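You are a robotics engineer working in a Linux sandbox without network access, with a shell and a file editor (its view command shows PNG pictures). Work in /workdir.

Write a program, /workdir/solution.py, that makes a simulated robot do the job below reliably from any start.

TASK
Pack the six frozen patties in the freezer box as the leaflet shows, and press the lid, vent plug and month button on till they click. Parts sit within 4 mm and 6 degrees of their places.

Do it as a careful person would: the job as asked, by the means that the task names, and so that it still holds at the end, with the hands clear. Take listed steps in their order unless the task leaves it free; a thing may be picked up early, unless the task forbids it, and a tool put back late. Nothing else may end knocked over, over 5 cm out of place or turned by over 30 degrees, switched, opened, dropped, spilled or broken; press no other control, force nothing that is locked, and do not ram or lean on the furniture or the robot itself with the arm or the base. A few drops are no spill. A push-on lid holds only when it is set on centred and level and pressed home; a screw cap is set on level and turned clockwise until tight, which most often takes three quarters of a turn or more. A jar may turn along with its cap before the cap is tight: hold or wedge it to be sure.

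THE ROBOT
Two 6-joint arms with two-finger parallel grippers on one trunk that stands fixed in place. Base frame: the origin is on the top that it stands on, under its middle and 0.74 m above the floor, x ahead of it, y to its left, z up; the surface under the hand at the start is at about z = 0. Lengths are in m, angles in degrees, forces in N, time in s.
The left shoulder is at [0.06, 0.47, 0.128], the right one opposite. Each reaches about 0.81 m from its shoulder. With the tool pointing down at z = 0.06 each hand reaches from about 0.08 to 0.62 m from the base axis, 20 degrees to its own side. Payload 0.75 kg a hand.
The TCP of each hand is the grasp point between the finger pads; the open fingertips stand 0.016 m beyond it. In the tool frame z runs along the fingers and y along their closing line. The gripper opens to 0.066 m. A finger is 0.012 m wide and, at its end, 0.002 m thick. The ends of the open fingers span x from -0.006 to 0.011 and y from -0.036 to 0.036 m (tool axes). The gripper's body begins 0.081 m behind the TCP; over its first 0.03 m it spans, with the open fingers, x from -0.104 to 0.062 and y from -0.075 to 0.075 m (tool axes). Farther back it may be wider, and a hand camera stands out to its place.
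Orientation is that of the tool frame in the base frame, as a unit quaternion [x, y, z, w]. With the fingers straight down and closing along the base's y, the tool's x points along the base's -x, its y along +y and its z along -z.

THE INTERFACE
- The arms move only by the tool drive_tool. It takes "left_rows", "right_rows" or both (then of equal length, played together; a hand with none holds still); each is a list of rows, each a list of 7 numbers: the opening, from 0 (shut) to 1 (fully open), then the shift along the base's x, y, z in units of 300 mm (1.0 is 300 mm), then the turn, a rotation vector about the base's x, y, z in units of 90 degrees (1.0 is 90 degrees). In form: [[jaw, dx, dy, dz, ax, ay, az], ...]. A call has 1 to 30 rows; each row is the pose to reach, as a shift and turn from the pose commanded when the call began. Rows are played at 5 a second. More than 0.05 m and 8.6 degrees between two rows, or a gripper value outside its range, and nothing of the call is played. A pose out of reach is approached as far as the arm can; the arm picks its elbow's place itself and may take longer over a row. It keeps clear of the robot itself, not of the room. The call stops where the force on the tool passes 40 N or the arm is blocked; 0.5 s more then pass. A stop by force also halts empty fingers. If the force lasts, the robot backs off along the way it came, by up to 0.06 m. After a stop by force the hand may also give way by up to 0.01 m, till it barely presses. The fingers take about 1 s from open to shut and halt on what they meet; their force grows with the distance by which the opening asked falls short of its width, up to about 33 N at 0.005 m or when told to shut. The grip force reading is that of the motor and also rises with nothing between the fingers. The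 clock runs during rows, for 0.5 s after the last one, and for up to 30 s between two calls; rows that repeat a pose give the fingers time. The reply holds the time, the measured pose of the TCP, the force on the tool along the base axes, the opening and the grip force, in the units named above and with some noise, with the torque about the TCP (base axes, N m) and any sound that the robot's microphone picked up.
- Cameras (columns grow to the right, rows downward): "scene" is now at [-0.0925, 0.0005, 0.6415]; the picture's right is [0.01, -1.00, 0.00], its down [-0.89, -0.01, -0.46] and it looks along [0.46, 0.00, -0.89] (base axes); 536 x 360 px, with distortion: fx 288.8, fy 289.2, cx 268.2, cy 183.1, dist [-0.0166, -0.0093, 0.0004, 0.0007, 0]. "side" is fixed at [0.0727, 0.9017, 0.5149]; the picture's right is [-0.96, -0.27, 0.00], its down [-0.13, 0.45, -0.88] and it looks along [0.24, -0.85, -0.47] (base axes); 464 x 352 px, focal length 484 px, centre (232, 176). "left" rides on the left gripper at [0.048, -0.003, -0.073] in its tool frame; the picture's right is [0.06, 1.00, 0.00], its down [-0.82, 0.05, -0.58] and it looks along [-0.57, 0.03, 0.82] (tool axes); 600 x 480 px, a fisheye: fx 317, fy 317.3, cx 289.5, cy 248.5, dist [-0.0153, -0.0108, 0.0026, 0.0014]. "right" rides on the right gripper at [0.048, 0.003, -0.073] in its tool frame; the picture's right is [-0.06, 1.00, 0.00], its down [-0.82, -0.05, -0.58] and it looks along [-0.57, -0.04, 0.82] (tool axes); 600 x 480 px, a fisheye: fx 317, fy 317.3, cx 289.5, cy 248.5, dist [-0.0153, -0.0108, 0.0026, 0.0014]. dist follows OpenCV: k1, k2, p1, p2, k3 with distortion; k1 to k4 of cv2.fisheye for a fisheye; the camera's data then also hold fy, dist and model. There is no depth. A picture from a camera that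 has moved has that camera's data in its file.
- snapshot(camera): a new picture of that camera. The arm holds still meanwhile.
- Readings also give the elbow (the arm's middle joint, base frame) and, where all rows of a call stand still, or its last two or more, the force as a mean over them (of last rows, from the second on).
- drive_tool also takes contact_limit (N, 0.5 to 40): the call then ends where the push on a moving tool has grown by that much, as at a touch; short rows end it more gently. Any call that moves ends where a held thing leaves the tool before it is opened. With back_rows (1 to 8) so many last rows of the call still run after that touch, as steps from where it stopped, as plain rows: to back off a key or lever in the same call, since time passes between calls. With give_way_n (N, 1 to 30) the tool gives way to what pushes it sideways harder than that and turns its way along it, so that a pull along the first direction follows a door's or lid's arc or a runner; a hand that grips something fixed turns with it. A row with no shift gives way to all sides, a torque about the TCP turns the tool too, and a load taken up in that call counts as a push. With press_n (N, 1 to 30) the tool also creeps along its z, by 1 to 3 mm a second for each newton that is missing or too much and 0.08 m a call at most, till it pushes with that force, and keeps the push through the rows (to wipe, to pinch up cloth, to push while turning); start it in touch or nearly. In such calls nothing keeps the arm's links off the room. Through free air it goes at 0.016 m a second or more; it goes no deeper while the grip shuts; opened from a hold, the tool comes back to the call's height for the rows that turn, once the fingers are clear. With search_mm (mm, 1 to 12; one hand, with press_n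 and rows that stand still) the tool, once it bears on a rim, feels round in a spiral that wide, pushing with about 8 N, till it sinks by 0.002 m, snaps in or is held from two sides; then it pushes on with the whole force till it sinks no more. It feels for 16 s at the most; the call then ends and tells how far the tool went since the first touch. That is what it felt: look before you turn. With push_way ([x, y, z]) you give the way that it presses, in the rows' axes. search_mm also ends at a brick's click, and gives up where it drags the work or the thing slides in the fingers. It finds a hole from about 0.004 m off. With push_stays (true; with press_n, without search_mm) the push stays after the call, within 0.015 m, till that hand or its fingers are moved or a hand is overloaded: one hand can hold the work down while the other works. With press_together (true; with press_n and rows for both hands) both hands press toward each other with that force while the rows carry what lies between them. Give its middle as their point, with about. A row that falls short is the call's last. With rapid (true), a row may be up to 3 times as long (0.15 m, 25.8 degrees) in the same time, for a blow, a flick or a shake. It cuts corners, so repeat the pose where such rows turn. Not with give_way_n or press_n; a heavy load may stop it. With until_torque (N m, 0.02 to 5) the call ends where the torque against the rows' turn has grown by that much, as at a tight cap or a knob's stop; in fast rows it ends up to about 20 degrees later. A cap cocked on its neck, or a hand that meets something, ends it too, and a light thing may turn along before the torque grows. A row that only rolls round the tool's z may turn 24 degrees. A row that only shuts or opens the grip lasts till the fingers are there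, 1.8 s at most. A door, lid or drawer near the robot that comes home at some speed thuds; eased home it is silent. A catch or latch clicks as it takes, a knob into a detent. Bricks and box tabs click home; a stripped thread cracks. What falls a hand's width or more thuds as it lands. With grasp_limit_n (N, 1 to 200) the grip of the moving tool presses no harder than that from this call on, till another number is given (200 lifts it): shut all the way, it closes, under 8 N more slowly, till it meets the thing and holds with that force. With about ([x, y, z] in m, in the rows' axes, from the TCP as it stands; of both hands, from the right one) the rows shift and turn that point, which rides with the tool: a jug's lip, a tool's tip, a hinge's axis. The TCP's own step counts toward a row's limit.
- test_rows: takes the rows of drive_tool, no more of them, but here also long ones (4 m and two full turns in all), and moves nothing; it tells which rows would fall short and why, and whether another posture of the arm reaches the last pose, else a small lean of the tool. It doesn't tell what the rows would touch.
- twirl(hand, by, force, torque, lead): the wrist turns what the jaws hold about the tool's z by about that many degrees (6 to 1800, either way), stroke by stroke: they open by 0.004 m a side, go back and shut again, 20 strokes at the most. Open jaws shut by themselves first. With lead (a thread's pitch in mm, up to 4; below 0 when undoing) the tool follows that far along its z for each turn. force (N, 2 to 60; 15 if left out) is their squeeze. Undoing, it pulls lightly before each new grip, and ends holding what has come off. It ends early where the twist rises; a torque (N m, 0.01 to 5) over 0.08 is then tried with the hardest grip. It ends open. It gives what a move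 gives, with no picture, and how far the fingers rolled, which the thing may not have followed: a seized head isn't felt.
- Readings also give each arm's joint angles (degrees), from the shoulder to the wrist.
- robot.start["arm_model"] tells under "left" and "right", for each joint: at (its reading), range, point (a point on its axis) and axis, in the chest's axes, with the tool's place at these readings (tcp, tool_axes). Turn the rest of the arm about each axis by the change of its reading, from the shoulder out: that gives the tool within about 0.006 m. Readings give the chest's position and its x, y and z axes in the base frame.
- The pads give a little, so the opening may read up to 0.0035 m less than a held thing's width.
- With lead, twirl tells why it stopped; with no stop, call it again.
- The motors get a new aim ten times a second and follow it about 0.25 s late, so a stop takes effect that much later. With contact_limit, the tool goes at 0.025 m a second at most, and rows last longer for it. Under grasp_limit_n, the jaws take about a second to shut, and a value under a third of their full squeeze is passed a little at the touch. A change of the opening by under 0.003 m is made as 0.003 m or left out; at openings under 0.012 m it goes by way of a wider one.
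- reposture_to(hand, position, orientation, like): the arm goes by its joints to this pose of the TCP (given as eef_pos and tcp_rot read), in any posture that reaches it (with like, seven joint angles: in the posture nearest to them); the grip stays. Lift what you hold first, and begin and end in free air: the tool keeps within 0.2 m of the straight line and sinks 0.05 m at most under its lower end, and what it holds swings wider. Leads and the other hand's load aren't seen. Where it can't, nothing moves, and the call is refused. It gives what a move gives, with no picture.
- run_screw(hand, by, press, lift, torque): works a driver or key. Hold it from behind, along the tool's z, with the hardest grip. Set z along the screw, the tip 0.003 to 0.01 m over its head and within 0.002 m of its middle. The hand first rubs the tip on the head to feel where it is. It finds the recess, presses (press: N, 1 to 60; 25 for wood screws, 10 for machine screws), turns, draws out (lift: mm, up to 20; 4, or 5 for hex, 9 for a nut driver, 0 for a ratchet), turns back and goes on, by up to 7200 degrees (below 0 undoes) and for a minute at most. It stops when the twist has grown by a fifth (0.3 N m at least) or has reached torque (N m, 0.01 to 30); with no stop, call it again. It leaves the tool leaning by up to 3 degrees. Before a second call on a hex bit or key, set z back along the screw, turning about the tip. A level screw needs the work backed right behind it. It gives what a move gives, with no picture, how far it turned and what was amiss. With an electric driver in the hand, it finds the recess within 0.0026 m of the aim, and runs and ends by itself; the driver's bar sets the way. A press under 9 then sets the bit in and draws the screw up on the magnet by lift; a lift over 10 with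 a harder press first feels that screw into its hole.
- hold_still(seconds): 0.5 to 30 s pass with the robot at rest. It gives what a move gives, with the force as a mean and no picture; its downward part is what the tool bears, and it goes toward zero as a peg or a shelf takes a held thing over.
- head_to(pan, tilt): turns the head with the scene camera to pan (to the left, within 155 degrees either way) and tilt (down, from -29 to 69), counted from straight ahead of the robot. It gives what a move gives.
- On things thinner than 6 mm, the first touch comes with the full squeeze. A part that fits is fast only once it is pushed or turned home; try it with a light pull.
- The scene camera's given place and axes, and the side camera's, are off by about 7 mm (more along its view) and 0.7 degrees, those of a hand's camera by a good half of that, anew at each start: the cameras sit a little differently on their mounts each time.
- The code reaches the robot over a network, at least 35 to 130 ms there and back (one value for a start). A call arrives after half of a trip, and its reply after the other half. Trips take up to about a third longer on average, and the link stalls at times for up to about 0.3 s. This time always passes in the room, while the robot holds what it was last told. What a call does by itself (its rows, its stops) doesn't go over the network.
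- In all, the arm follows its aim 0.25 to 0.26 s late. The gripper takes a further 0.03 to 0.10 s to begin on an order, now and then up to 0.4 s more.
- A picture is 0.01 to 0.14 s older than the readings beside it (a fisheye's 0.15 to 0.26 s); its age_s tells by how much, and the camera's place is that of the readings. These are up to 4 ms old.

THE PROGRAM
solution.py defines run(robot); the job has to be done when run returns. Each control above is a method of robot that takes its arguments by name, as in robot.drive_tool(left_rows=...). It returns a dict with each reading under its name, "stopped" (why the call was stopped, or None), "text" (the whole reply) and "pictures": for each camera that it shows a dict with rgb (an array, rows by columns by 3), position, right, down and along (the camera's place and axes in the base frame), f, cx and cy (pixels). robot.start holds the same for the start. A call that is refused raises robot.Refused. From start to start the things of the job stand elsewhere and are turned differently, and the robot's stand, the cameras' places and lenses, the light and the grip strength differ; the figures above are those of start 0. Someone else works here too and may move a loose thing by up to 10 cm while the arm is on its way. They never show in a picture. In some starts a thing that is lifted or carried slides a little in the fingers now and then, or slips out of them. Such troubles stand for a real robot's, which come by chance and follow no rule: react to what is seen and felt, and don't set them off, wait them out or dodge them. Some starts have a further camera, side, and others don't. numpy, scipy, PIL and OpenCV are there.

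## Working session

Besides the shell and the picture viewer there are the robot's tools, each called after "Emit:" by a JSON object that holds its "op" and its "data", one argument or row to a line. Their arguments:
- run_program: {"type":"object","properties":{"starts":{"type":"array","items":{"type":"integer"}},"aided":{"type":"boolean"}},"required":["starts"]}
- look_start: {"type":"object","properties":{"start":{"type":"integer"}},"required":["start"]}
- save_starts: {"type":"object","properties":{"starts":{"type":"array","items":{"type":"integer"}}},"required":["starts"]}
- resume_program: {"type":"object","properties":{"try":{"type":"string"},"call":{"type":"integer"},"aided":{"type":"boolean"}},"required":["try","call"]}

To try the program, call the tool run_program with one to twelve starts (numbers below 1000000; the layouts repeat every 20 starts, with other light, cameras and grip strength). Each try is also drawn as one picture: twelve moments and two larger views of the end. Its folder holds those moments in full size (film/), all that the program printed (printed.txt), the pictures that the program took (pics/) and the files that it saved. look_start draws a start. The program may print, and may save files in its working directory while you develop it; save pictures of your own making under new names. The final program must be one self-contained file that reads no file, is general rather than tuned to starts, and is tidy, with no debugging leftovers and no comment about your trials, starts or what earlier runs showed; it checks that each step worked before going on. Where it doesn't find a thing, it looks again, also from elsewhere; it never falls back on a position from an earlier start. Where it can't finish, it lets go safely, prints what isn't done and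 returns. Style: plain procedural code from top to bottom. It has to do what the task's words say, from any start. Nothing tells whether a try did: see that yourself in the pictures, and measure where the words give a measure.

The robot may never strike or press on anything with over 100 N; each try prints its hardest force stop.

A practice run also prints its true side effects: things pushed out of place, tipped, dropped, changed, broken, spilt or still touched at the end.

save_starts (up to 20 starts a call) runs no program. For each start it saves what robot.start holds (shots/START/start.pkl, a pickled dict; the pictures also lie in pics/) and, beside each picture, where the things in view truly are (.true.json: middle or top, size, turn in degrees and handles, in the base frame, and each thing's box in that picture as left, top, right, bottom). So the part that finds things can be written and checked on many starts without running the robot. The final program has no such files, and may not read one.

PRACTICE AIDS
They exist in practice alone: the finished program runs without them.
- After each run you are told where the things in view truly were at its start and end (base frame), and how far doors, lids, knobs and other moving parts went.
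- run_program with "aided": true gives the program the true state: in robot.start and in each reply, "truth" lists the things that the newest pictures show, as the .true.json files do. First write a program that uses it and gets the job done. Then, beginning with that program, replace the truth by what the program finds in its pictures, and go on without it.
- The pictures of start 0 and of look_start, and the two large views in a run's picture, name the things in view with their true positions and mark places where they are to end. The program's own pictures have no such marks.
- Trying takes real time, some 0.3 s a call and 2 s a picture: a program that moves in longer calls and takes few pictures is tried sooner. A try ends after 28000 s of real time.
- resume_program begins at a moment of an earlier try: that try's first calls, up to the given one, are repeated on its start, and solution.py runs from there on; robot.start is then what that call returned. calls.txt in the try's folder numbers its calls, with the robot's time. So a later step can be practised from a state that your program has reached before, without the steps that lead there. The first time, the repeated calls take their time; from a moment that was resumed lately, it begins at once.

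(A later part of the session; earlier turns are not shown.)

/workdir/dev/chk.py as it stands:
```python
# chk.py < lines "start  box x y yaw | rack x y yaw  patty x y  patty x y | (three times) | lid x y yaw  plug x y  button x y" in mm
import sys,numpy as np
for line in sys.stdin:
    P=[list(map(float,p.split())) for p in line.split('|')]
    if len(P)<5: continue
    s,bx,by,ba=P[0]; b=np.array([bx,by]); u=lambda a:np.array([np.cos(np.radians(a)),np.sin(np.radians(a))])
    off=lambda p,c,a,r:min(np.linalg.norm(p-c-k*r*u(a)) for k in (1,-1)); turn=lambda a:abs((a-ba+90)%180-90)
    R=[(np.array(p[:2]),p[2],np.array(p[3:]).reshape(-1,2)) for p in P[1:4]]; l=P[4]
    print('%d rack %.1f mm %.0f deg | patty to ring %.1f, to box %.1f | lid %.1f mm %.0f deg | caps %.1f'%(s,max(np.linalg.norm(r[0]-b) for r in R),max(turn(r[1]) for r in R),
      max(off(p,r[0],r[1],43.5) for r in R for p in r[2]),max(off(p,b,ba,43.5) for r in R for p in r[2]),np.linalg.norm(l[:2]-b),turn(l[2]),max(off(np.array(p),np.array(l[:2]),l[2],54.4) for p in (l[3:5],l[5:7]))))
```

```bash
cd /workdir && sed -n 1200,1512p solution.py
```

```text
        carry_along(rig, outer)
    settle(rig, arm, shifted(box["pose"] @ hold, 0.025 * UP), 0.001)
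    grasp(rig, arm, outer, box["pose"] @ hold)
    rise(rig, arm, tool_pose(arm)[2, 3] + 0.035, 0.015)
    down = goal @ outer["seat"] @ inv(arm["grip"])
    move(rig, arm, shifted(down, 0.035 * UP), 0.02)
    if lower(rig, arm, shifted(down, -0.001 * UP), 0.008) > 0.007:
        raise Trouble("something lies under the box")
    release(rig, arm)
    outer["pose"] = at_height(outer["pose"], outer["rests at"])
    look_at_box(rig, arm)


def ready_box(rig, arm, kind):
    """Sees to it that the arm which brings the next part reaches the box and has seen it with its own camera."""
    stale = kind in ("rack", "lid") or arm is not rig["last arm"]
    if rig["packed"] and stale and box_ease([arm], rig["box"]["pose"]) > -0.03:
        look_at_box(rig, arm)
    bring_box(rig, [arm] if rig["packed"] else rig["arms"])
    if arm is not rig["last arm"]:
        look_at_box(rig, arm)


# ---------------------------------------------------------------- picking up


def grasp(rig, arm, thing, pose):
    """Goes down round the thing, shuts the fingers and checks by their opening that they hold it."""
    if lower(rig, arm, pose, 0.009) > 0.004:
        raise Trouble("something is in the fingers' way at the %s" % thing["kind"])
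    set_jaw(rig, arm, 0.0)
    if abs(arm["opening"] - GRIP_WIDTH[thing["kind"]]) > 0.0015 + 0.03 * GRIP_WIDTH[thing["kind"]]:
        raise Trouble("the fingers missed the %s" % thing["kind"])
    arm["held"], arm["linked"], arm["taken at"] = thing, None, at_height(within_reach(arm, pose), tool_pose(arm)[2, 3])
    arm["grip"] = inv(arm["taken at"]) @ thing["pose"]
    arm["level hold"] = levelled(thing["pose"]) @ inv(arm["grip"])


def release(rig, arm, gap_each_side=0.006):
    let_go(arm)
    set_jaw(rig, arm, min(arm["opening"] + 2 * gap_each_side, FULL_OPENING))
    rise(rig, arm, max(0.105, tool_pose(arm)[2, 3] + 0.03), 0.02)


def unevenness(pic, uv):
    """How much the picture changes in shade and hue at these pixels."""
    steps = ([2, 0], [-2, 0], [0, 2], [0, -2])
    shades = np.log(np.array([sample(smooth(pic, 1.5), uv[None] + step)[0] for step in steps]) + 15)
    slope = np.hypot(shades[0] - shades[1], shades[2] - shades[3]).max(-1)
    hues = shades[0] - shades[0].mean(1, keepdims=True)
    oddness = norm(hues - np.median(hues, 0), axis=1)
    return 0.3 * np.maximum(slope - 0.12, 0).mean() + 0.1 * np.maximum(oddness - 0.1, 0).mean()


def clutter(rig, arm, pic, thing, pose):
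    """How much stands where the open fingers come down and shut: the box, or edges such as a tray's rim."""
    half, sides = GRIPS[thing["kind"]][2] / 2, [[1], [-1]]
    flanks = mapped(pose, lattice([-0.028, 0.028], np.multiply(sides, [half, half + 0.025]), [-0.035]))
    cost = max(0.01 - outside("lid", rig["box"]["pose"], flanks).min(), 0) * 10 * (thing["rests at"] < 0.02)
    if pic is None:
        return cost
    sweep = np.multiply(sides, np.linspace(RADIUS[thing["kind"]], half + 0.009, 10))
    tips = mapped(pose, lattice(np.linspace(-0.01, 0.016, 14), sweep, [0.018]).reshape(-1, 3))
    tips = mapped(inv(tool_pose(arm) @ arm["mount"]), tips)
    tips = tips[~hidden(covers_for(arm, [thing]), tips)]
    return cost + (unevenness(pic, project(pic, tips)) if len(tips) else 0)


def grip_pose(thing, turn, lean):
    height, x, _ = GRIPS[thing["kind"]]
    return leaned(thing["pose"] @ hand_over(frame(), turn, height, x), lean)


def best_grip(rig, arm, thing, pic=None):
    """The hand's turn against the thing and its lean, which lets it reach round things very near or far."""
    is_round = thing["kind"] in RADIUS

    def merit(grip):
        pose = grip_pose(thing, *grip)
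        failures = sum(abs(wrapped(yaw_of(pose) - yaw_of(other), 180 if is_round else 360)) < 25
                       for other in failures_at(rig, pose))
        return (ease(rig, arm, pose) - 0.0004 * abs(grip[1]) - 0.02 * failures
                - (clutter(rig, arm, pic, thing, pose) if is_round else 0))

    leans = (0, 12, 25) if unrolled(arm, grip_pose(thing, 0, 0))[1] < 0.3 else (0, -8, -16)
    return max(product(range(0, 360, 10), leans) if is_round else [(90, 0), (270, 0)], key=merit)


def pick(rig, arm, thing):
    make_way(rig, arm)
    arm["jaw"] = FULL_OPENING
    travel(rig, arm, at_height(grip_pose(thing, *best_grip(rig, arm, thing)), TRAVEL_HEIGHT))
    grip = best_grip(rig, arm, thing, look_at(rig, arm, thing, 0.045))
    arm["jaw"] = GRIPS[thing["kind"]][2]
    travel(rig, arm, shifted(grip_pose(thing, *grip), 0.04 * UP))
    look_at(rig, arm, thing, 0.012)
    settle(rig, arm, shifted(grip_pose(thing, *grip), 0.02 * UP), 0.001)
    grasp(rig, arm, thing, grip_pose(thing, *grip))
    rise(rig, arm, tool_pose(arm)[2, 3] + 0.04, 0.02)
    measure_grip(arm, take_picture(rig, arm))


# ---------------------------------------------------------------- setting in place

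# The hand's turns against a seat: patties are held across the box, racks and lid along it.
SEAT_TURNS = {"patty": (0, 180), "rack": (90, 270), "lid": (90, 270),
              "plug": (90, 270, 0, 180), "button": (90, 270, 0, 180)}
# Racks and lid are looked past, from a little ahead: how far, how high, and how widely the box is sought.
# The lid leaves too little of the box in view for a search.
SEAT_VIEWS = {"rack": ((0.02, 0.045, 0.02), (0.016, 0.018, 0.006)), "lid": ((0.022, 0.04, 0), (0.017, 0.018, 0))}


def next_seat(rig, kind):
    """The part that takes the next thing of this kind, and the thing's place on it."""
    count = len(packed(rig, kind))
    if kind == "rack":
        return rig["box"], frame(z=BOX_FLOOR + count * RACK_HEIGHT - BOX_HEIGHT)
    if kind == "patty":
        # A rack has some play in the box. Its patties, which have play in their rings, make up for half of it.
        rack, ring = packed(rig, "rack")[-1], [RING_X * (-1) ** count, 0, RACK_PLATE]
        return rack, frame(*(ring + mapped(rack["to seat"], ring))[:2] / 2, RACK_PLATE)
    if kind == "lid":
        return rig["box"], frame(z=LID_PLATE)
    return packed(rig, "lid")[0], frame(x=PEG_X[kind])


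def lying_on(rig, holder):
    return [] if holder is rig["box"] else [part for part in rig["packed"] if part["holder"] is holder]


def holding_at(arm, place, turn):
    """The tool's pose that brings the held thing to the place; a round one is held as it was taken."""
    if arm["held"]["kind"] in RADIUS:
        tool = frame(yaw=yaw_of(place) + turn - yaw_of(arm["level hold"])) @ arm["level hold"]
        return shifted(tool, place[:3, 3] - (tool @ arm["grip"])[:3, 3])
    return min((place @ frame(yaw=flip) @ inv(arm["grip"]) for flip in (0, 180)),
               key=lambda tool: abs(wrapped(yaw_of(tool) - yaw_of(place) - turn)))


def set_down(rig, arm, holder, seat):
    """Lines the held thing up over its seat by sight and lowers it there; gives the tool's pose at the seat."""
    kind = arm["held"]["kind"]
    # The height at which the thing just clears the rim or the peg.
    clear = BOX_HEIGHT + {"lid": LID_DEPTH, "plug": 0.014, "button": 0.014}.get(kind, 0)
    above = at_height(holder["pose"] @ seat, clear)
    turn = max(SEAT_TURNS[kind], key=lambda turn: ease(rig, arm, holding_at(arm, above, turn)))

    def over(z):
        return holding_at(arm, at_height(holder["pose"] @ seat, z), turn)

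    for _ in range(3):
        for ahead, height, span in SEAT_VIEWS.get(kind, ((0, 0.035, 0.02), (0, 0.015, 0.006))):
            view = over(clear + height) @ frame(x=-ahead)
            travel(rig, arm, view, view[2, 3])
            look_at(rig, arm, holder, span, lying_on(rig, holder))
        settle(rig, arm, over(clear + 0.008), 0.001)
        measure_grip(arm, take_picture(rig, arm))
        settle(rig, arm, over(clear + 0.003))
        goal = over((holder["pose"] @ seat)[2, 3] + (0.002 if kind in PUSH_FITS else -0.001))
        # Deeper down, the box is too narrow for the fingers to open round a patty; it sinks the last bit by itself.
        goal = at_height(goal, max(goal[2, 3], 0.041)) if kind == "patty" else goal
        # Plug and button may come to rest on their pegs; they are pressed home afterwards.
        if kind in PEG_X and lower(rig, arm, goal, 0.005) < 0.012:
            return goal
        if lower(rig, arm, over(clear - 0.006), 0.005) < 0.003 and lower(rig, arm, goal, 0.011) < 0.004:
            return goal
        rise(rig, arm, over(clear + 0.02)[2, 3], 0.015)
    raise Trouble("the %s does not go down to its seat" % kind)


def deliver(rig, arm, thing):
    """Takes a part to its seat. Once out of the fingers there, even by a slip, it counts as packed but unchecked."""
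    kind = thing["kind"]
    holder, seat = next_seat(rig, kind)
    pick(rig, arm, thing)
    thing.update({"clicks before": rig["clicks"], "home": False})
    try:
        spot = set_down(rig, arm, holder, seat)
        if kind == "lid":
            press(rig, arm, thing, spot, 0.01)
        release(rig, arm, 0.0018 if kind == "patty" else 0.006)
    finally:
        place = holder["pose"] @ seat
        if not arm["held"] and apart(thing["pose"], place) < 0.04:
            flip = 180 * (abs(wrapped(yaw_of(thing["pose"]) - yaw_of(place))) > 90)
            thing.update({"holder": holder, "seat": holder["seat"] @ seat @ frame(yaw=flip),
                          "rests at": place[2, 3], "height spread": 0.001 if kind in PEG_X else 0.003})
            rig["packed"].append(thing)


# ---------------------------------------------------------------- making sure that a part sits right


def check_seat(rig, arm, thing):
    """Looks at the part packed last and its holder together; gives the part's place on the holder."""
    kind, holder = thing["kind"], thing["holder"]
    beside = [part for part in lying_on(rig, holder) if part is not thing]
    arm["jaw"] = FULL_OPENING
    for turn, span in ((0, 0.012), (0, 0.04), (90, 0.04)):
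        yaws = [yaw_of(tool_pose(arm)) + side * turn for side in (1, -1)]
        views = [at_height(hand_over(rig["box"]["pose"] @ thing["seat"], yaw, 0), TRAVEL_HEIGHT) for yaw in yaws]
        travel(rig, arm, max(views, key=lambda view: ease(rig, arm, view)))
        pic = take_picture(rig, arm) if kind == "lid" else look_at(rig, arm, holder, 0.012, lying_on(rig, holder))
        carry_along(rig, holder)
        place = thing["pose"]
        if locate(arm, pic, thing, span, beside):
            return place
    rig["packed"].pop()
    raise Trouble("the %s is not at its seat" % kind)


def touch(rig, arm, kind, place):
    """Brings the shut fingertips down till they all but touch the middle of a part that lies at this place."""
    top = hand_over(place, yaw_of(tool_pose(arm)), HEIGHT.get(kind, LID_HANDLE) + 0.019)
    set_jaw(rig, arm, 0.0)
    settle(rig, arm, shifted(top, 0.008 * UP))
    lower(rig, arm, top, 0.004)
    return top


def secure(rig, arm, thing):
    """Shifts a patty into its ring, presses a push fit home, or lifts a part and seats it anew, until it sits right."""
    kind, presses = thing["kind"], 0
    for attempt in range(5):
        if thing["home"]:
            break
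        place = check_seat(rig, arm, thing)
        off, thing["to seat"] = gap(thing["pose"], place), inv(thing["pose"]) @ place
        centred = norm(off[:2]) < {"patty": 0.0022 + 0.0004 * attempt, "rack": 0.004, "lid": 0.004}.get(kind, 0.0055)
        if kind not in PUSH_FITS and centred and abs(off[2]) < 0.005 and tilt_of(thing["pose"]) < 5:
            break
        if kind == "patty":
            touch(rig, arm, kind, thing["pose"] if off[2] > 0.004 else at_height(thing["pose"], place[2, 3]))
            drag(rig, arm, -off[:3])
        elif kind in PUSH_FITS and (clicked(rig, thing) or centred and presses < 2):
            presses += 1
            press(rig, arm, thing, touch(rig, arm, kind, place), 0.011)
        else:
            presses = 0
            deliver(rig, arm, rig["packed"].pop())
        rise(rig, arm, TRAVEL_HEIGHT, 0.02)
    else:
        raise Trouble("the %s does not sit right" % kind)
    thing.update({"sits": True, "height spread": 0.001, "pose": rig["box"]["pose"] @ thing["seat"]})


# ---------------------------------------------------------------- the job


def put_back(rig, arm):
    """Sets a held thing down where it was taken, and leaves the hand open and high."""
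    if arm["held"]:
        height = 0.11 if arm["held"] is outer_part(rig) else TRAVEL_HEIGHT
        travel(rig, arm, shifted(arm["taken at"], 0.03 * UP), height)
        lower(rig, arm, arm["taken at"], 0.008)
        release(rig, arm)
    if arm["jaw"] == 0:
        set_jaw(rig, arm, min(arm["opening"] + 0.004, FULL_OPENING))
    rise(rig, arm, TRAVEL_HEIGHT, 0.02)


def pack_next(rig, kind):
    """Packs one part of this kind, or goes on with the one that has not been checked yet."""
    unchecked = not all(part["sits"] for part in rig["packed"])
    if not loose(rig, kind):
        for arm in rig["arms"]:
            put_back(rig, arm)
        for arm in rig["arms"]:
            if arm["mount"] is arm["stated mount"]:
                make_way(rig, arm)
                calibrate_camera(rig, arm)
        survey(rig, None if unchecked else kind)
    if not unchecked:
        thing = max(loose(rig, kind), key=lambda thing: (thing["pose"][1, 3] > rig["leaflet"][1], -thing["pose"][0, 3]))
        arm = nearest_arm(rig, thing["pose"])
        ready_box(rig, arm, kind)
        rig["loose"] = [other for other in rig["loose"] if other is not thing]
        deliver(rig, arm, thing)
    secure(rig, rig["last arm"], rig["packed"][-1])


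def insist(rig, step, *arguments):
    """Tries a step until it works, each time with a new look at the table; tells whether it did."""
    for _ in range(6):
        try:
            step(rig, *arguments)
            return True
        except (Trouble, rig["robot"].Refused, np.linalg.LinAlgError) as trouble:
            print("Trouble:", trouble)
            rig["loose"] = []
            rig["failures"] += [tool_pose(arm) for arm in rig["arms"] if tool_pose(arm)[2, 3] < 0.18]
    return False


def stand_clear(rig):
    for arm in rig["arms"]:
        put_back(rig, arm)
        park(rig, arm)


def run(robot):
    box = {"kind": "box", "pose": None, "seat": frame(), "sits": True, "rests at": BOX_HEIGHT, "height spread": 0.0005}
    rig = {"robot": robot, "arms": [new_arm(robot.start, name) for name in ("right", "left")], "last arm": None,
           "box": box, "leaflet": np.array([1.0, 0.0]), "loose": [], "packed": [], "failures": [], "clicks": 0}
    done = 0
    while done < len(ORDER) and insist(rig, pack_next, ORDER[done]):
        done += 1
    if not insist(rig, stand_clear):
        print("Not done: the hands are not clear.")
    if done < len(ORDER):
        print("Not done: %s." % ", ".join(ORDER[done:]))
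    else:
        print("The box is packed; lid, vent plug and month button have clicked home.")
```

```bash
cd /workdir && md5sum solution.py && cp solution.py dev/final_candidate.py && ls runs | tail -3 && wc -l solution.py && tail -5 solution.py
```

```text
18a0a34d48c32ed8857ba24a533a2a8a  solution.py
025_start1030
025_start1031
025_start1032
1512 solution.py
        print("Not done: the hands are not clear.")
    if done < len(ORDER):
        print("Not done: %s." % ", ".join(ORDER[done:]))
    else:
        print("The box is packed; lid, vent plug and month button have clicked home.")
```

Emit:
{"op": "run_program", "data": {
  "starts": [2000,2001,2002,2013,2014,2015,2016,2017,2018,2019],
  "aided": false
}}

```text
start 2000: the program ran to its end; ended at 1236 s after 680 calls; force stops 0; side effects: none; picture: runs/026_start2000/film.png
truly, at the start (base frame, m): freezer box middle [0.317, -0.007, 0.037], turned 12.0 degrees; patty rack middle [0.345, 0.358, 0.015], turned -90.0 degrees; frozen patty middle [0.282, 0.219, 0.012], turned -90.0 degrees; frozen patty middle [0.382, 0.219, 0.012], turned 40.0 degrees; patty rack middle [0.482, 0.358, 0.015], turned -90.0 degrees; frozen patty middle [0.482, 0.219, 0.012], turned -20.0 degrees; frozen patty middle [0.282, -0.219, 0.012], turned 110.0 degrees; patty rack middle [0.341, -0.358, 0.015], turned -90.0 degrees; frozen patty middle [0.382, -0.219, 0.012], turned 50.0 degrees; frozen patty middle [0.482, -0.219, 0.012], turned -180.0 degrees; freezer box lid middle [0.48, -0.351, 0.019], turned -90.0 degrees; vent plug middle [0.152, 0.235, 0.007], turned -84.0 degrees; month button middle [0.037, -0.278, 0.007], turned 132.0 degrees; red tray middle [0.382, -0.315, 0.006],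 turned -90.0 degrees; freezer box leaflet middle [0.643, 0.0, 0.133], turned -90.0 degrees; black tray middle [0.382, 0.315, 0.006], turned -90.0 degrees
truly, at the end (base frame, m): freezer box middle [0.215, 0.0, 0.037], turned 3.0 degrees; patty rack middle [0.217, 0.0, 0.015], turned -177.0 degrees; frozen patty middle [0.172, -0.002, 0.016], turned 0.0 degrees; frozen patty middle [0.258, 0.003, 0.016], turned 132.0 degrees; patty rack middle [0.216, 0.0, 0.037], turned -177.0 degrees; frozen patty middle [0.172, 0.0, 0.038], turned 73.0 degrees; frozen patty middle [0.258, 0.0, 0.038], turned 42.0 degrees; patty rack middle [0.215, 0.001, 0.059], turned 3.0 degrees; frozen patty middle [0.259, 0.002, 0.06], turned -54.0 degrees; frozen patty middle [0.171, -0.002, 0.06], turned 72.0 degrees; freezer box lid middle [0.215, 0.0, 0.08], turned 3.0 degrees; vent plug middle [0.161, -0.003, 0.084], turned -101.0 degrees; month button middle [0.269, 0.003, 0.085], turned 125.0 degrees; napkin middle [0.374, 0.576, 0.025], its own corners [[0.412, 0.621, 0.001], [0.251, 0.593, 0.008], [0.405, 0.506, 0.036], [0.496, 0.531, 0.002]], 21% lying open; red tray middle [0.382, -0.315, 0.006], turned -90.0 degrees; black tray middle [0.382, 0.315, 0.006], turned -90.0 degrees
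Trouble: the patty slipped out of the fingers
The box is packed; lid, vent plug and month button have clicked home.

start 2001: the program ran to its end; ended at 1254 s after 679 calls; force stops 0; side effects: none; picture: runs/026_start2001/film.png
truly, at the start (base frame, m): freezer box middle [0.336, 0.017, 0.037], turned 137.0 degrees; patty rack middle [0.295, 0.408, 0.015], turned -90.0 degrees; frozen patty middle [0.232, 0.269, 0.012], turned -90.0 degrees; frozen patty middle [0.332, 0.269, 0.012], turned 40.0 degrees; patty rack middle [0.432, 0.408, 0.015], turned -90.0 degrees; frozen patty middle [0.432, 0.269, 0.012], turned -20.0 degrees; frozen patty middle [0.232, -0.169, 0.012], turned 110.0 degrees; patty rack middle [0.291, -0.308, 0.015], turned -90.0 degrees; frozen patty middle [0.332, -0.169, 0.012], turned 50.0 degrees; frozen patty middle [0.432, -0.169, 0.012], turned -180.0 degrees; freezer box lid middle [0.43, -0.301, 0.019], turned -90.0 degrees; vent plug middle [0.072, 0.282, 0.007], turned -40.0 degrees; month button middle [0.028, -0.242, 0.007], turned -112.0 degrees; freezer box leaflet middle [0.593, 0.05, 0.133], turned -90.0 degrees; red tray middle [0.332, -0.265, 0.006], turned -90.0 degrees; black tray middle [0.332, 0.365, 0.006], turned -90.0 degrees
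truly, at the end (base frame, m): freezer box middle [0.234, 0.001, 0.037], turned -176.0 degrees; patty rack middle [0.235, 0.001, 0.015], turned -176.0 degrees; frozen patty middle [0.192, -0.003, 0.016], turned -27.0 degrees; frozen patty middle [0.278, 0.005, 0.016], turned 172.0 degrees; patty rack middle [0.234, 0.002, 0.037], turned -176.0 degrees; frozen patty middle [0.191, -0.001, 0.038], turned 72.0 degrees; frozen patty middle [0.278, 0.004, 0.038], turned 30.0 degrees; patty rack middle [0.235, 0.002, 0.059], turned 4.0 degrees; frozen patty middle [0.278, 0.005, 0.06], turned -20.0 degrees; frozen patty middle [0.192, -0.001, 0.06], turned 70.0 degrees; freezer box lid middle [0.234, 0.001, 0.08], turned 4.0 degrees; vent plug middle [0.18, -0.003, 0.085], turned -58.0 degrees; month button middle [0.288, 0.005, 0.085], turned -120.0 degrees; black tray middle [0.332, 0.365, 0.006], turned -90.0 degrees; napkin middle [0.324, 0.626, 0.025], its own corners [[0.362, 0.671, 0.001], [0.201, 0.643, 0.008], [0.355, 0.556, 0.036], [0.446, 0.581, 0.002]], 21% lying open; red tray middle [0.332, -0.265, 0.006], turned -90.0 degrees
The box is packed; lid, vent plug and month button have clicked home.

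start 2002: the program ran to its end; ended at 1191 s after 662 calls; force stops 0; side effects: none; picture: runs/026_start2002/film.png
truly, at the start (base frame, m): freezer box middle [0.209, 0.017, 0.037], turned -8.0 degrees; patty rack middle [0.295, 0.408, 0.015], turned -90.0 degrees; frozen patty middle [0.232, 0.269, 0.012], turned -90.0 degrees; frozen patty middle [0.332, 0.269, 0.012], turned 40.0 degrees; patty rack middle [0.432, 0.408, 0.015], turned -90.0 degrees; frozen patty middle [0.432, 0.269, 0.012], turned -20.0 degrees; frozen patty middle [0.232, -0.169, 0.012], turned 110.0 degrees; patty rack middle [0.291, -0.308, 0.015], turned -90.0 degrees; frozen patty middle [0.332, -0.169, 0.012], turned 50.0 degrees; frozen patty middle [0.432, -0.169, 0.012], turned -180.0 degrees; freezer box lid middle [0.43, -0.301, 0.019], turned -90.0 degrees; vent plug middle [0.134, 0.306, 0.007], turned 125.0 degrees; month button middle [0.082, -0.28, 0.007], turned -146.0 degrees; red tray middle [0.332, -0.265, 0.006], turned -90.0 degrees; freezer box leaflet middle [0.593, 0.05, 0.133], turned -90.0 degrees; black tray middle [0.332, 0.365, 0.006], turned -90.0 degrees
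truly, at the end (base frame, m): freezer box middle [0.209, 0.016, 0.037], turned -8.0 degrees; patty rack middle [0.21, 0.015, 0.015], turned 172.0 degrees; frozen patty middle [0.166, 0.021, 0.016], turned -34.0 degrees; frozen patty middle [0.252, 0.01, 0.016], turned 92.0 degrees; patty rack middle [0.21, 0.015, 0.037], turned 172.0 degrees; frozen patty middle [0.165, 0.023, 0.038], turned 60.0 degrees; frozen patty middle [0.252, 0.008, 0.038], turned 17.0 degrees; patty rack middle [0.209, 0.017, 0.059], turned -8.0 degrees; frozen patty middle [0.252, 0.01, 0.06], turned -43.0 degrees; frozen patty middle [0.165, 0.022, 0.06], turned -72.0 degrees; freezer box lid middle [0.209, 0.016, 0.08], turned -8.0 degrees; vent plug middle [0.155, 0.024, 0.085], turned 85.0 degrees; month button middle [0.262, 0.008, 0.085], turned -160.0 degrees; napkin middle [0.324, 0.626, 0.025], its own corners [[0.361, 0.672, 0.001], [0.2, 0.643, 0.008], [0.355, 0.556, 0.036], [0.446, 0.581, 0.002]], 21% lying open; black tray middle [0.332, 0.365, 0.006], turned -90.0 degrees; red tray middle [0.332, -0.265, 0.006], turned -90.0 degrees
Trouble: the patty slipped out of the fingers
The box is packed; lid, vent plug and month button have clicked home.

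start 2013: the program ran to its end; ended at 1514 s after 826 calls; force stops 0; side effects: none; picture: runs/026_start2013/film.png
truly, at the start (base frame, m): freezer box middle [0.285, 0.137, 0.037], turned -13.0 degrees; patty rack middle [0.345, 0.458, 0.015], turned -90.0 degrees; frozen patty middle [0.282, 0.319, 0.012], turned -90.0 degrees; frozen patty middle [0.382, 0.319, 0.012], turned 40.0 degrees; patty rack middle [0.482, 0.458, 0.015], turned -90.0 degrees; frozen patty middle [0.482, 0.319, 0.012], turned -20.0 degrees; frozen patty middle [0.282, -0.119, 0.012], turned 110.0 degrees; patty rack middle [0.341, -0.258, 0.015], turned -90.0 degrees; frozen patty middle [0.382, -0.119, 0.012], turned 50.0 degrees; frozen patty middle [0.482, -0.119, 0.012], turned -180.0 degrees; freezer box lid middle [0.48, -0.251, 0.019], turned -90.0 degrees; vent plug middle [0.139, 0.363, 0.007], turned -157.0 degrees; month button middle [0.137, -0.257, 0.007], turned 165.0 degrees; red tray middle [0.382, -0.215, 0.006], turned -90.0 degrees; freezer box leaflet middle [0.643, 0.1, 0.133], turned -90.0 degrees; black tray middle [0.382, 0.415, 0.006], turned -90.0 degrees
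truly, at the end (base frame, m): freezer box middle [0.204, 0.02, 0.037], turned 0.0 degrees; patty rack middle [0.205, 0.02, 0.015], turned -180.0 degrees; frozen patty middle [0.162, 0.019, 0.016], turned -35.0 degrees; frozen patty middle [0.246, 0.02, 0.016], turned 102.0 degrees; patty rack middle [0.204, 0.019, 0.037], turned 180.0 degrees; frozen patty middle [0.159, 0.019, 0.038], turned -79.0 degrees; frozen patty middle [0.247, 0.02, 0.038], turned 8.0 degrees; patty rack middle [0.205, 0.021, 0.059], turned 0.0 degrees; frozen patty middle [0.249, 0.02, 0.06], turned -21.0 degrees; frozen patty middle [0.16, 0.019, 0.06], turned 78.0 degrees; freezer box lid middle [0.204, 0.02, 0.08], turned 0.0 degrees; vent plug middle [0.15, 0.02, 0.084], turned 163.0 degrees; month button middle [0.258, 0.019, 0.085], turned 143.0 degrees; black tray middle [0.382, 0.415, 0.006], turned -90.0 degrees; napkin middle [0.374, 0.676, 0.025], its own corners [[0.411, 0.722, 0.001], [0.25, 0.693, 0.008], [0.405, 0.606, 0.036], [0.496, 0.631, 0.002]], 21% lying open; red tray middle [0.382, -0.215, 0.006], turned -90.0 degrees
The box is packed; lid, vent plug and month button have clicked home.

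start 2014: the program ran to its end; ended at 1176 s after 653 calls; force stops 0; side effects: none; picture: runs/026_start2014/film.png
truly, at the start (base frame, m): freezer box middle [0.249, -0.062, 0.037], turned 36.0 degrees; patty rack middle [0.345, 0.358, 0.015], turned -90.0 degrees; frozen patty middle [0.282, 0.219, 0.012], turned -90.0 degrees; frozen patty middle [0.382, 0.219, 0.012], turned 40.0 degrees; patty rack middle [0.482, 0.358, 0.015], turned -90.0 degrees; frozen patty middle [0.482, 0.219, 0.012], turned -20.0 degrees; frozen patty middle [0.282, -0.219, 0.012], turned 110.0 degrees; patty rack middle [0.341, -0.358, 0.015], turned -90.0 degrees; frozen patty middle [0.382, -0.219, 0.012], turned 50.0 degrees; frozen patty middle [0.482, -0.219, 0.012], turned -180.0 degrees; freezer box lid middle [0.48, -0.351, 0.019], turned -90.0 degrees; vent plug middle [0.15, 0.365, 0.007], turned 76.0 degrees; month button middle [0.174, -0.365, 0.007], turned -37.0 degrees; napkin middle [0.374, 0.576, 0.025], its own corners [[0.412, 0.621, 0.001], [0.251, 0.593, 0.008], [0.405, 0.506, 0.036], [0.496, 0.531, 0.002]], 21% lying open; red tray middle [0.382, -0.315, 0.006], turned -90.0 degrees; black tray middle [0.382, 0.315, 0.006], turned -90.0 degrees
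truly, at the end (base frame, m): freezer box middle [0.214, -0.003, 0.037], turned 0.0 degrees; patty rack middle [0.213, -0.003, 0.015], turned 180.0 degrees; frozen patty middle [0.17, -0.002, 0.016], turned -26.0 degrees; frozen patty middle [0.256, -0.002, 0.016], turned 104.0 degrees; patty rack middle [0.213, -0.002, 0.037], turned 180.0 degrees; frozen patty middle [0.169, -0.002, 0.038], turned 81.0 degrees; frozen patty middle [0.258, -0.001, 0.038], turned 27.0 degrees; patty rack middle [0.215, -0.002, 0.059], turned 0.0 degrees; frozen patty middle [0.258, -0.002, 0.06], turned -32.0 degrees; frozen patty middle [0.171, -0.002, 0.06], turned 78.0 degrees; freezer box lid middle [0.214, -0.003, 0.08], turned 0.0 degrees; vent plug middle [0.16, -0.003, 0.084], turned 37.0 degrees; month button middle [0.268, -0.004, 0.085], turned 1.0 degrees; napkin middle [0.374, 0.576, 0.025], its own corners [[0.412, 0.621, 0.001], [0.251, 0.593, 0.008], [0.405, 0.506, 0.036], [0.496, 0.531, 0.002]], 21% lying open; red tray middle [0.382, -0.315, 0.006], turned -90.0 degrees; black tray middle [0.382, 0.315, 0.006], turned -90.0 degrees
The box is packed; lid, vent plug and month button have clicked home.

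start 2015: the program ran to its end; ended at 1311 s after 698 calls; force stops 0; side effects: none; picture: runs/026_start2015/film.png
truly, at the start (base frame, m): freezer box middle [0.409, 0.06, 0.037], turned -49.0 degrees; patty rack middle [0.345, 0.458, 0.015], turned -90.0 degrees; frozen patty middle [0.282, 0.319, 0.012], turned -90.0 degrees; frozen patty middle [0.382, 0.319, 0.012], turned 40.0 degrees; patty rack middle [0.482, 0.458, 0.015], turned -90.0 degrees; frozen patty middle [0.482, 0.319, 0.012], turned -20.0 degrees; frozen patty middle [0.282, -0.119, 0.012], turned 110.0 degrees; patty rack middle [0.341, -0.258, 0.015], turned -90.0 degrees; frozen patty middle [0.382, -0.119, 0.012], turned 50.0 degrees; frozen patty middle [0.482, -0.119, 0.012], turned -180.0 degrees; freezer box lid middle [0.48, -0.251, 0.019], turned -90.0 degrees; vent plug middle [0.175, 0.375, 0.007], turned 26.0 degrees; month button middle [0.161, -0.139, 0.007], turned 16.0 degrees; red tray middle [0.382, -0.215, 0.006], turned -90.0 degrees; freezer box leaflet middle [0.643, 0.1, 0.133], turned -90.0 degrees; black tray middle [0.382, 0.415, 0.006], turned -90.0 degrees
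truly, at the end (base frame, m): freezer box middle [0.216, 0.012, 0.037], turned 0.0 degrees; patty rack middle [0.216, 0.011, 0.015], turned -180.0 degrees; frozen patty middle [0.173, 0.013, 0.016], turned -9.0 degrees; frozen patty middle [0.261, 0.012, 0.016], turned 125.0 degrees; patty rack middle [0.217, 0.014, 0.037], turned 180.0 degrees; frozen patty middle [0.173, 0.014, 0.038], turned 70.0 degrees; frozen patty middle [0.259, 0.012, 0.038], turned 29.0 degrees; patty rack middle [0.217, 0.012, 0.059], turned 0.0 degrees; frozen patty middle [0.26, 0.012, 0.06], turned -28.0 degrees; frozen patty middle [0.173, 0.013, 0.06], turned 92.0 degrees; freezer box lid middle [0.216, 0.012, 0.08], turned 0.0 degrees; vent plug middle [0.162, 0.012, 0.085], turned -24.0 degrees; month button middle [0.27, 0.012, 0.085], turned 11.0 degrees; black tray middle [0.382, 0.415, 0.006], turned -90.0 degrees; napkin middle [0.374, 0.676, 0.025], its own corners [[0.412, 0.721, 0.001], [0.251, 0.693, 0.008], [0.405, 0.606, 0.036], [0.496, 0.631, 0.002]], 21% lying open; red tray middle [0.382, -0.215, 0.006], turned -90.0 degrees
The box is packed; lid, vent plug and month button have clicked home.

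start 2016: the program ran to its end; ended at 1287 s after 703 calls; force stops 0; side effects: none; picture: runs/026_start2016/film.png
truly, at the start (base frame, m): freezer box middle [0.367, 0.034, 0.037], turned 134.0 degrees; patty rack middle [0.345, 0.358, 0.015], turned -90.0 degrees; frozen patty middle [0.282, 0.219, 0.012], turned -90.0 degrees; frozen patty middle [0.382, 0.219, 0.012], turned 40.0 degrees; patty rack middle [0.482, 0.358, 0.015], turned -90.0 degrees; frozen patty middle [0.482, 0.219, 0.012], turned -20.0 degrees; frozen patty middle [0.282, -0.219, 0.012], turned 110.0 degrees; patty rack middle [0.341, -0.358, 0.015], turned -90.0 degrees; frozen patty middle [0.382, -0.219, 0.012], turned 50.0 degrees; frozen patty middle [0.482, -0.219, 0.012], turned -180.0 degrees; freezer box lid middle [0.48, -0.351, 0.019], turned -90.0 degrees; vent plug middle [0.076, 0.222, 0.007], turned 9.0 degrees; month button middle [0.053, -0.249, 0.007], turned 117.0 degrees; red tray middle [0.382, -0.315, 0.006], turned -90.0 degrees; freezer box leaflet middle [0.643, 0.0, 0.133], turned -90.0 degrees; black tray middle [0.382, 0.315, 0.006], turned -90.0 degrees
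truly, at the end (base frame, m): freezer box middle [0.219, -0.009, 0.037], turned -179.0 degrees; patty rack middle [0.221, -0.01, 0.015], turned -179.0 degrees; frozen patty middle [0.177, -0.011, 0.016], turned -8.0 degrees; frozen patty middle [0.264, -0.009, 0.016], turned 143.0 degrees; patty rack middle [0.219, -0.008, 0.037], turned -179.0 degrees; frozen patty middle [0.176, -0.008, 0.038], turned 77.0 degrees; frozen patty middle [0.262, -0.01, 0.038], turned 29.0 degrees; patty rack middle [0.22, -0.008, 0.059], turned 2.0 degrees; frozen patty middle [0.263, -0.009, 0.06], turned -39.0 degrees; frozen patty middle [0.176, -0.011, 0.06], turned -109.0 degrees; freezer box lid middle [0.219, -0.009, 0.08], turned 1.0 degrees; vent plug middle [0.165, -0.01, 0.084], turned 0.0 degrees; month button middle [0.273, -0.008, 0.085], turned 120.0 degrees; napkin middle [0.374, 0.576, 0.025], its own corners [[0.411, 0.622, 0.001], [0.25, 0.593, 0.008], [0.405, 0.506, 0.036], [0.496, 0.531, 0.002]], 21% lying open; red tray middle [0.382, -0.315, 0.006], turned -90.0 degrees; black tray middle [0.382, 0.315, 0.006], turned -90.0 degrees
The box is packed; lid, vent plug and month button have clicked home.

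start 2017: the program ran to its end; ended at 1311 s after 704 calls; force stops 0; side effects: none; picture: runs/026_start2017/film.png
truly, at the start (base frame, m): freezer box middle [0.251, 0.133, 0.037], turned -169.0 degrees; patty rack middle [0.345, 0.458, 0.015], turned -90.0 degrees; frozen patty middle [0.282, 0.319, 0.012], turned -90.0 degrees; frozen patty middle [0.382, 0.319, 0.012], turned 40.0 degrees; patty rack middle [0.482, 0.458, 0.015], turned -90.0 degrees; frozen patty middle [0.482, 0.319, 0.012], turned -20.0 degrees; frozen patty middle [0.282, -0.119, 0.012], turned 110.0 degrees; patty rack middle [0.341, -0.258, 0.015], turned -90.0 degrees; frozen patty middle [0.382, -0.119, 0.012], turned 50.0 degrees; frozen patty middle [0.482, -0.119, 0.012], turned -180.0 degrees; freezer box lid middle [0.48, -0.251, 0.019], turned -90.0 degrees; vent plug middle [0.204, 0.545, 0.007], turned -170.0 degrees; month button middle [0.136, -0.23, 0.007], turned -88.0 degrees; red tray middle [0.382, -0.215, 0.006], turned -90.0 degrees; freezer box leaflet middle [0.643, 0.1, 0.133], turned -90.0 degrees; black tray middle [0.382, 0.415, 0.006], turned -90.0 degrees
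truly, at the end (base frame, m): freezer box middle [0.223, 0.007, 0.037], turned -178.0 degrees; patty rack middle [0.224, 0.006, 0.015], turned -178.0 degrees; frozen patty middle [0.18, 0.003, 0.016], turned -20.0 degrees; frozen patty middle [0.266, 0.009, 0.016], turned 121.0 degrees; patty rack middle [0.223, 0.008, 0.037], turned -178.0 degrees; frozen patty middle [0.179, 0.007, 0.038], turned 11.0 degrees; frozen patty middle [0.266, 0.007, 0.038], turned 26.0 degrees; patty rack middle [0.224, 0.007, 0.059], turned 2.0 degrees; frozen patty middle [0.267, 0.007, 0.06], turned -46.0 degrees; frozen patty middle [0.181, 0.006, 0.06], turned 83.0 degrees; freezer box lid middle [0.223, 0.007, 0.08], turned 2.0 degrees; vent plug middle [0.169, 0.006, 0.084], turned -160.0 degrees; month button middle [0.277, 0.009, 0.085], turned -85.0 degrees; black tray middle [0.383, 0.415, 0.006], turned -90.0 degrees; napkin middle [0.374, 0.676, 0.025], its own corners [[0.411, 0.722, 0.001], [0.25, 0.693, 0.008], [0.405, 0.606, 0.036], [0.496, 0.631, 0.002]], 21% lying open; red tray middle [0.382, -0.215, 0.006], turned -90.0 degrees
Trouble: the patty is not where it was
The box is packed; lid, vent plug and month button have clicked home.

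start 2018: the program ran to its end; ended at 1196 s after 673 calls; force stops 0; side effects: none; picture: runs/026_start2018/film.png
truly, at the start (base frame, m): freezer box middle [0.311, 0.102, 0.037], turned -12.0 degrees; patty rack middle [0.295, 0.408, 0.015], turned -90.0 degrees; frozen patty middle [0.232, 0.269, 0.012], turned -90.0 degrees; frozen patty middle [0.332, 0.269, 0.012], turned 40.0 degrees; patty rack middle [0.432, 0.408, 0.015], turned -90.0 degrees; frozen patty middle [0.432, 0.269, 0.012], turned -20.0 degrees; frozen patty middle [0.232, -0.169, 0.012], turned 110.0 degrees; patty rack middle [0.291, -0.308, 0.015], turned -90.0 degrees; frozen patty middle [0.332, -0.169, 0.012], turned 50.0 degrees; frozen patty middle [0.432, -0.169, 0.012], turned -180.0 degrees; freezer box lid middle [0.43, -0.301, 0.019], turned -90.0 degrees; vent plug middle [0.015, 0.327, 0.007], turned 18.0 degrees; month button middle [0.202, -0.259, 0.011], turned 66.0 degrees; red tray middle [0.332, -0.265, 0.006], turned -90.0 degrees; freezer box leaflet middle [0.593, 0.05, 0.133], turned -90.0 degrees; black tray middle [0.332, 0.365, 0.006], turned -90.0 degrees
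truly, at the end (base frame, m): freezer box middle [0.209, -0.006, 0.037], turned 1.0 degrees; patty rack middle [0.209, -0.006, 0.015], turned -179.0 degrees; frozen patty middle [0.166, -0.007, 0.016], turned -27.0 degrees; frozen patty middle [0.253, -0.004, 0.016], turned 153.0 degrees; patty rack middle [0.21, -0.006, 0.037], turned -179.0 degrees; frozen patty middle [0.166, -0.006, 0.038], turned 71.0 degrees; frozen patty middle [0.252, -0.006, 0.038], turned 20.0 degrees; patty rack middle [0.208, -0.005, 0.059], turned 1.0 degrees; frozen patty middle [0.252, -0.004, 0.06], turned -29.0 degrees; frozen patty middle [0.165, -0.007, 0.06], turned 72.0 degrees; freezer box lid middle [0.209, -0.006, 0.08], turned 1.0 degrees; vent plug middle [0.155, -0.007, 0.085], turned 38.0 degrees; month button middle [0.263, -0.005, 0.085], turned 137.0 degrees; black tray middle [0.332, 0.365, 0.006], turned -90.0 degrees; napkin middle [0.324, 0.626, 0.025], its own corners [[0.361, 0.672, 0.001], [0.2, 0.643, 0.008], [0.355, 0.556, 0.036], [0.446, 0.581, 0.002]], 21% lying open; red tray middle [0.332, -0.265, 0.006], turned -90.0 degrees
The box is packed; lid, vent plug and month button have clicked home.

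start 2019: the program ran to its end; ended at 1408 s after 832 calls; force stops 0; side effects: none; picture: runs/026_start2019/film.png
truly, at the start (base frame, m): freezer box middle [0.326, 0.088, 0.037], turned 99.0 degrees; patty rack middle [0.345, 0.458, 0.015], turned -90.0 degrees; frozen patty middle [0.282, 0.319, 0.012], turned -90.0 degrees; frozen patty middle [0.382, 0.319, 0.012], turned 40.0 degrees; patty rack middle [0.482, 0.458, 0.015], turned -90.0 degrees; frozen patty middle [0.482, 0.319, 0.012], turned -20.0 degrees; frozen patty middle [0.282, -0.119, 0.012], turned 110.0 degrees; patty rack middle [0.341, -0.258, 0.015], turned -90.0 degrees; frozen patty middle [0.382, -0.119, 0.012], turned 50.0 degrees; frozen patty middle [0.482, -0.119, 0.012], turned -180.0 degrees; freezer box lid middle [0.48, -0.251, 0.019], turned -90.0 degrees; vent plug middle [0.178, 0.48, 0.007], turned -46.0 degrees; month button middle [0.087, -0.269, 0.007], turned -66.0 degrees; red tray middle [0.382, -0.215, 0.006], turned -90.0 degrees; freezer box leaflet middle [0.643, 0.1, 0.133], turned -90.0 degrees; black tray middle [0.382, 0.415, 0.006], turned -90.0 degrees
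truly, at the end (base frame, m): freezer box middle [0.231, 0.01, 0.037], turned -176.0 degrees; patty rack middle [0.231, 0.011, 0.015], turned -176.0 degrees; frozen patty middle [0.187, 0.007, 0.016], turned -10.0 degrees; frozen patty middle [0.274, 0.014, 0.016], turned 120.0 degrees; patty rack middle [0.231, 0.011, 0.037], turned -176.0 degrees; frozen patty middle [0.187, 0.009, 0.038], turned 74.0 degrees; frozen patty middle [0.274, 0.012, 0.038], turned 30.0 degrees; patty rack middle [0.231, 0.01, 0.059], turned 4.0 degrees; frozen patty middle [0.274, 0.013, 0.06], turned -30.0 degrees; frozen patty middle [0.187, 0.005, 0.06], turned 72.0 degrees; freezer box lid middle [0.231, 0.01, 0.08], turned 4.0 degrees; vent plug middle [0.174, 0.46, 0.007], turned -2.0 degrees; month button middle [0.087, -0.269, 0.007], turned -66.0 degrees; black tray middle [0.382, 0.415, 0.006], turned -90.0 degrees; napkin middle [0.374, 0.676, 0.025], its own corners [[0.412, 0.721, 0.001], [0.251, 0.693, 0.008], [0.405, 0.606, 0.036], [0.496, 0.631, 0.002]], 21% lying open; red tray middle [0.382, -0.215, 0.006], turned -90.0 degrees
Trouble: the plug slipped out of the fingers
Trouble: something is in the fingers' way at the plug
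Trouble: something is in the fingers' way at the plug
Trouble: something is in the fingers' way at the plug
Trouble: something is in the fingers' way at the plug
Trouble: something is in the fingers' way at the plug
Not done: plug, button.
```

```bash
cd /workdir && python3 dev/chk.py <<'E'
2000 215 0 3|217 0 -177 172 -2 258 3|216 0 -177 172 0 258 0|215 1 3 259 2 171 -2|215 0 3 161 -3 269 3
2001 234 1 -176|235 1 -176 192 -3 278 5|234 2 -176 191 -1 278 4|235 2 4 278 5 192 -1|234 1 4 180 -3 288 5
2002 209 16 -8|210 15 172 166 21 252 10|210 15 172 165 23 252 8|209 17 -8 252 10 165 22|209 16 -8 155 24 262 8
2013 204 20 0|205 20 180 162 19 246 20|204 19 180 159 19 247 20|205 21 0 249 20 160 19|204 20 0 150 20 258 19
2014 214 -3 0|213 -3 180 170 -2 256 -2|213 -2 180 169 -2 258 -1|215 -2 0 258 -2 171 -2|214 -3 0 160 -3 268 -4
2015 216 12 0|216 11 180 173 13 261 12|217 14 180 173 14 259 12|217 12 0 260 12 173 13|216 12 0 162 12 270 12
2016 219 -9 -179|221 -10 -179 177 -11 264 -9|219 -8 -179 176 -8 262 -10|220 -8 2 263 -9 176 -11|219 -9 1 165 -10 273 -8
2017 223 7 -178|224 6 -178 180 3 266 9|223 8 -178 179 7 266 7|224 7 2 267 7 181 6|223 7 2 169 6 277 9
2018 209 -6 1|209 -6 -179 166 -7 253 -4|210 -6 -179 166 -6 252 -6|208 -5 1 252 -4 165 -7|209 -6 1 155 -7 263 -5
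E
ls runs/026_start2019 runs/026_start2019/pics | tail -60; wc -l runs/026_start2019/calls.txt; sed -n 560,720p runs/026_start2019/calls.txt | cut -c1-220
```

```text
2000 rack 2.0 mm 0 deg | patty to ring 2.7, to box 2.3 | lid 0.0 mm 0 deg | caps 0.4
2001 rack 1.4 mm 0 deg | patty to ring 1.2, to box 1.7 | lid 0.0 mm 0 deg | caps 0.3
2002 rack 1.4 mm 0 deg | patty to ring 2.7, to box 1.9 | lid 0.0 mm 0 deg | caps 1.0
2013 rack 1.4 mm 0 deg | patty to ring 2.5, to box 1.8 | lid 0.0 mm 0 deg | caps 1.1
2014 rack 1.4 mm 0 deg | patty to ring 1.8, to box 2.1 | lid 0.0 mm 0 deg | caps 1.1
2015 rack 2.2 mm 0 deg | patty to ring 2.5, to box 2.1 | lid 0.0 mm 0 deg | caps 0.4
2016 rack 2.2 mm 1 deg | patty to ring 2.8, to box 1.9 | lid 0.0 mm 0 deg | caps 0.4
2017 rack 1.4 mm 0 deg | patty to ring 2.6, to box 2.5 | lid 0.0 mm 0 deg | caps 1.0
2018 rack 1.4 mm 0 deg | patty to ring 1.7, to box 1.3 | lid 0.0 mm 0 deg | caps 0.4
569_right.json
569_right.png
572_right.json
572_right.png
575_right.json
575_right.png
585_right.json
585_right.png
590_right.json
590_right.png
592_right.json
592_right.png
595_right.json
595_right.png
630_left.json
630_left.png
634_left.json
634_left.png
637_left.json
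637_left.png
654_scene.json
654_scene.png
657_left.json
657_left.png
660_left.json
660_left.png
663_left.json
663_left.png
702_scene.json
702_scene.png
705_left.json
705_left.png
708_left.json
708_left.png
711_left.json
711_left.png
750_scene.json
750_scene.png
753_left.json
753_left.png
756_left.json
756_left.png
759_left.json
759_left.png
798_scene.json
798_scene.png
801_left.json
801_left.png
804_left.json
804_left.png
807_left.json
807_left.png
846_scene.json
846_scene.png
849_left.json
849_left.png
852_left.json
852_left.png
855_left.json
855_left.png
832 runs/026_start2019/calls.txt
560 989.2 s drive_tool
561 990.5 s drive_tool
562 991.9 s drive_tool
563 993.3 s drive_tool
564 994.6 s drive_tool
565 996.0 s drive_tool
566 997.4 s drive_tool
567 999.0 s drive_tool
568 1000.3 s drive_tool
569 1002.1 s drive_tool
570 1003.9 s drive_tool
571 1005.4 s drive_tool
572 1010.0 s drive_tool
573 1013.4 s drive_tool
574 1016.8 s drive_tool
575 1021.5 s drive_tool
576 1021.6 s snapshot
577 1027.5 s drive_tool
578 1031.1 s drive_tool
579 1031.2 s snapshot
580 1033.2 s drive_tool
581 1035.0 s drive_tool
582 1035.0 s snapshot
583 1036.3 s drive_tool
584 1038.3 s drive_tool
585 1039.8 s drive_tool
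586 1041.4 s drive_tool
587 1043.0 s drive_tool
588 1044.6 s drive_tool
589 1046.3 s drive_tool
590 1048.1 s drive_tool
591 1050.1 s drive_tool
592 1052.3 s drive_tool
593 1053.6 s drive_tool
594 1055.4 s drive_tool
595 1057.4 s drive_tool
596 1059.8 s drive_tool
597 1062.4 s drive_tool
598 1063.5 s head_to
599 1063.5 s snapshot
600 1067.8 s drive_tool
601 1072.4 s drive_tool
602 1072.5 s snapshot
603 1080.4 s drive_tool
604 1083.8 s drive_tool
605 1083.8 s snapshot
606 1086.7 s drive_tool
607 1088.2 s drive_tool
608 1088.3 s snapshot
609 1089.3 s drive_tool
610 1090.3 s drive_tool
611 1091.3 s drive_tool
612 1092.3 s drive_tool
613 1093.3 s drive_tool
614 1094.3 s drive_tool
615 1095.3 s drive_tool
616 1096.5 s drive_tool
617 1097.7 s drive_tool
618 1098.9 s drive_tool
619 1099.8 s drive_tool
620 1101.0 s drive_tool
621 1102.0 s drive_tool
622 1103.0 s drive_tool
623 1104.2 s drive_tool
624 1105.2 s drive_tool
625 1106.3 s drive_tool
626 1107.3 s drive_tool
627 1108.5 s drive_tool
628 1109.5 s drive_tool
629 1110.7 s drive_tool
630 1111.8 s drive_tool
631 1113.0 s drive_tool
632 1114.2 s drive_tool
633 1115.4 s drive_tool
634 1116.4 s drive_tool
635 1117.6 s drive_tool
636 1118.8 s drive_tool
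637 1119.9 s drive_tool
638 1121.1 s drive_tool
639 1122.3 s drive_tool
640 1123.5 s drive_tool
641 1125.3 s drive_tool
642 1127.3 s drive_tool
643 1129.2 s drive_tool
644 1131.8 s drive_tool
645 1132.9 s head_to
646 1132.9 s snapshot
647 1137.3 s drive_tool
648 1141.9 s drive_tool
649 1142.0 s snapshot
650 1150.0 s drive_tool
651 1153.3 s drive_tool
652 1153.4 s snapshot
653 1155.9 s drive_tool
654 1157.3 s drive_tool
655 1157.4 s snapshot
656 1158.5 s drive_tool
657 1159.5 s drive_tool
658 1160.5 s drive_tool
659 1161.5 s drive_tool
660 1162.5 s drive_tool
661 1163.5 s drive_tool
662 1164.5 s drive_tool
663 1165.6 s drive_tool
664 1166.8 s drive_tool
665 1167.8 s drive_tool
666 1169.0 s drive_tool
667 1170.0 s drive_tool
668 1171.1 s drive_tool
669 1172.3 s drive_tool
670 1173.3 s drive_tool
671 1174.5 s drive_tool
672 1175.5 s drive_tool
673 1176.5 s drive_tool
674 1177.6 s drive_tool
675 1178.8 s drive_tool
676 1180.0 s drive_tool
677 1181.0 s drive_tool
678 1182.0 s drive_tool
679 1183.2 s drive_tool
680 1184.4 s drive_tool
681 1185.5 s drive_tool
682 1186.5 s drive_tool
683 1187.5 s drive_tool
684 1188.7 s drive_tool
685 1189.9 s drive_tool
686 1191.1 s drive_tool
687 1192.1 s drive_tool
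688 1193.9 s drive_tool
689 1195.6 s drive_tool
690 1197.6 s drive_tool
691 1200.2 s drive_tool
692 1201.2 s head_to
693 1201.3 s snapshot
694 1205.7 s drive_tool
695 1210.3 s drive_tool
696 1210.4 s snapshot
697 1218.5 s drive_tool
698 1221.8 s drive_tool
699 1221.9 s snapshot
700 1224.5 s drive_tool
701 1226.1 s drive_tool
702 1226.1 s snapshot
703 1227.2 s drive_tool
704 1228.2 s drive_tool
705 1229.2 s drive_tool
706 1230.2 s drive_tool
707 1231.2 s drive_tool
708 1232.2 s drive_tool
709 1233.2 s drive_tool
710 1234.4 s drive_tool
711 1235.6 s drive_tool
712 1236.7 s drive_tool
713 1237.9 s drive_tool
714 1239.1 s drive_tool
715 1240.3 s drive_tool
716 1241.3 s drive_tool
717 1242.2 s drive_tool
718 1243.5 s drive_tool
719 1244.6 s drive_tool
720 1245.8 s drive_tool
```

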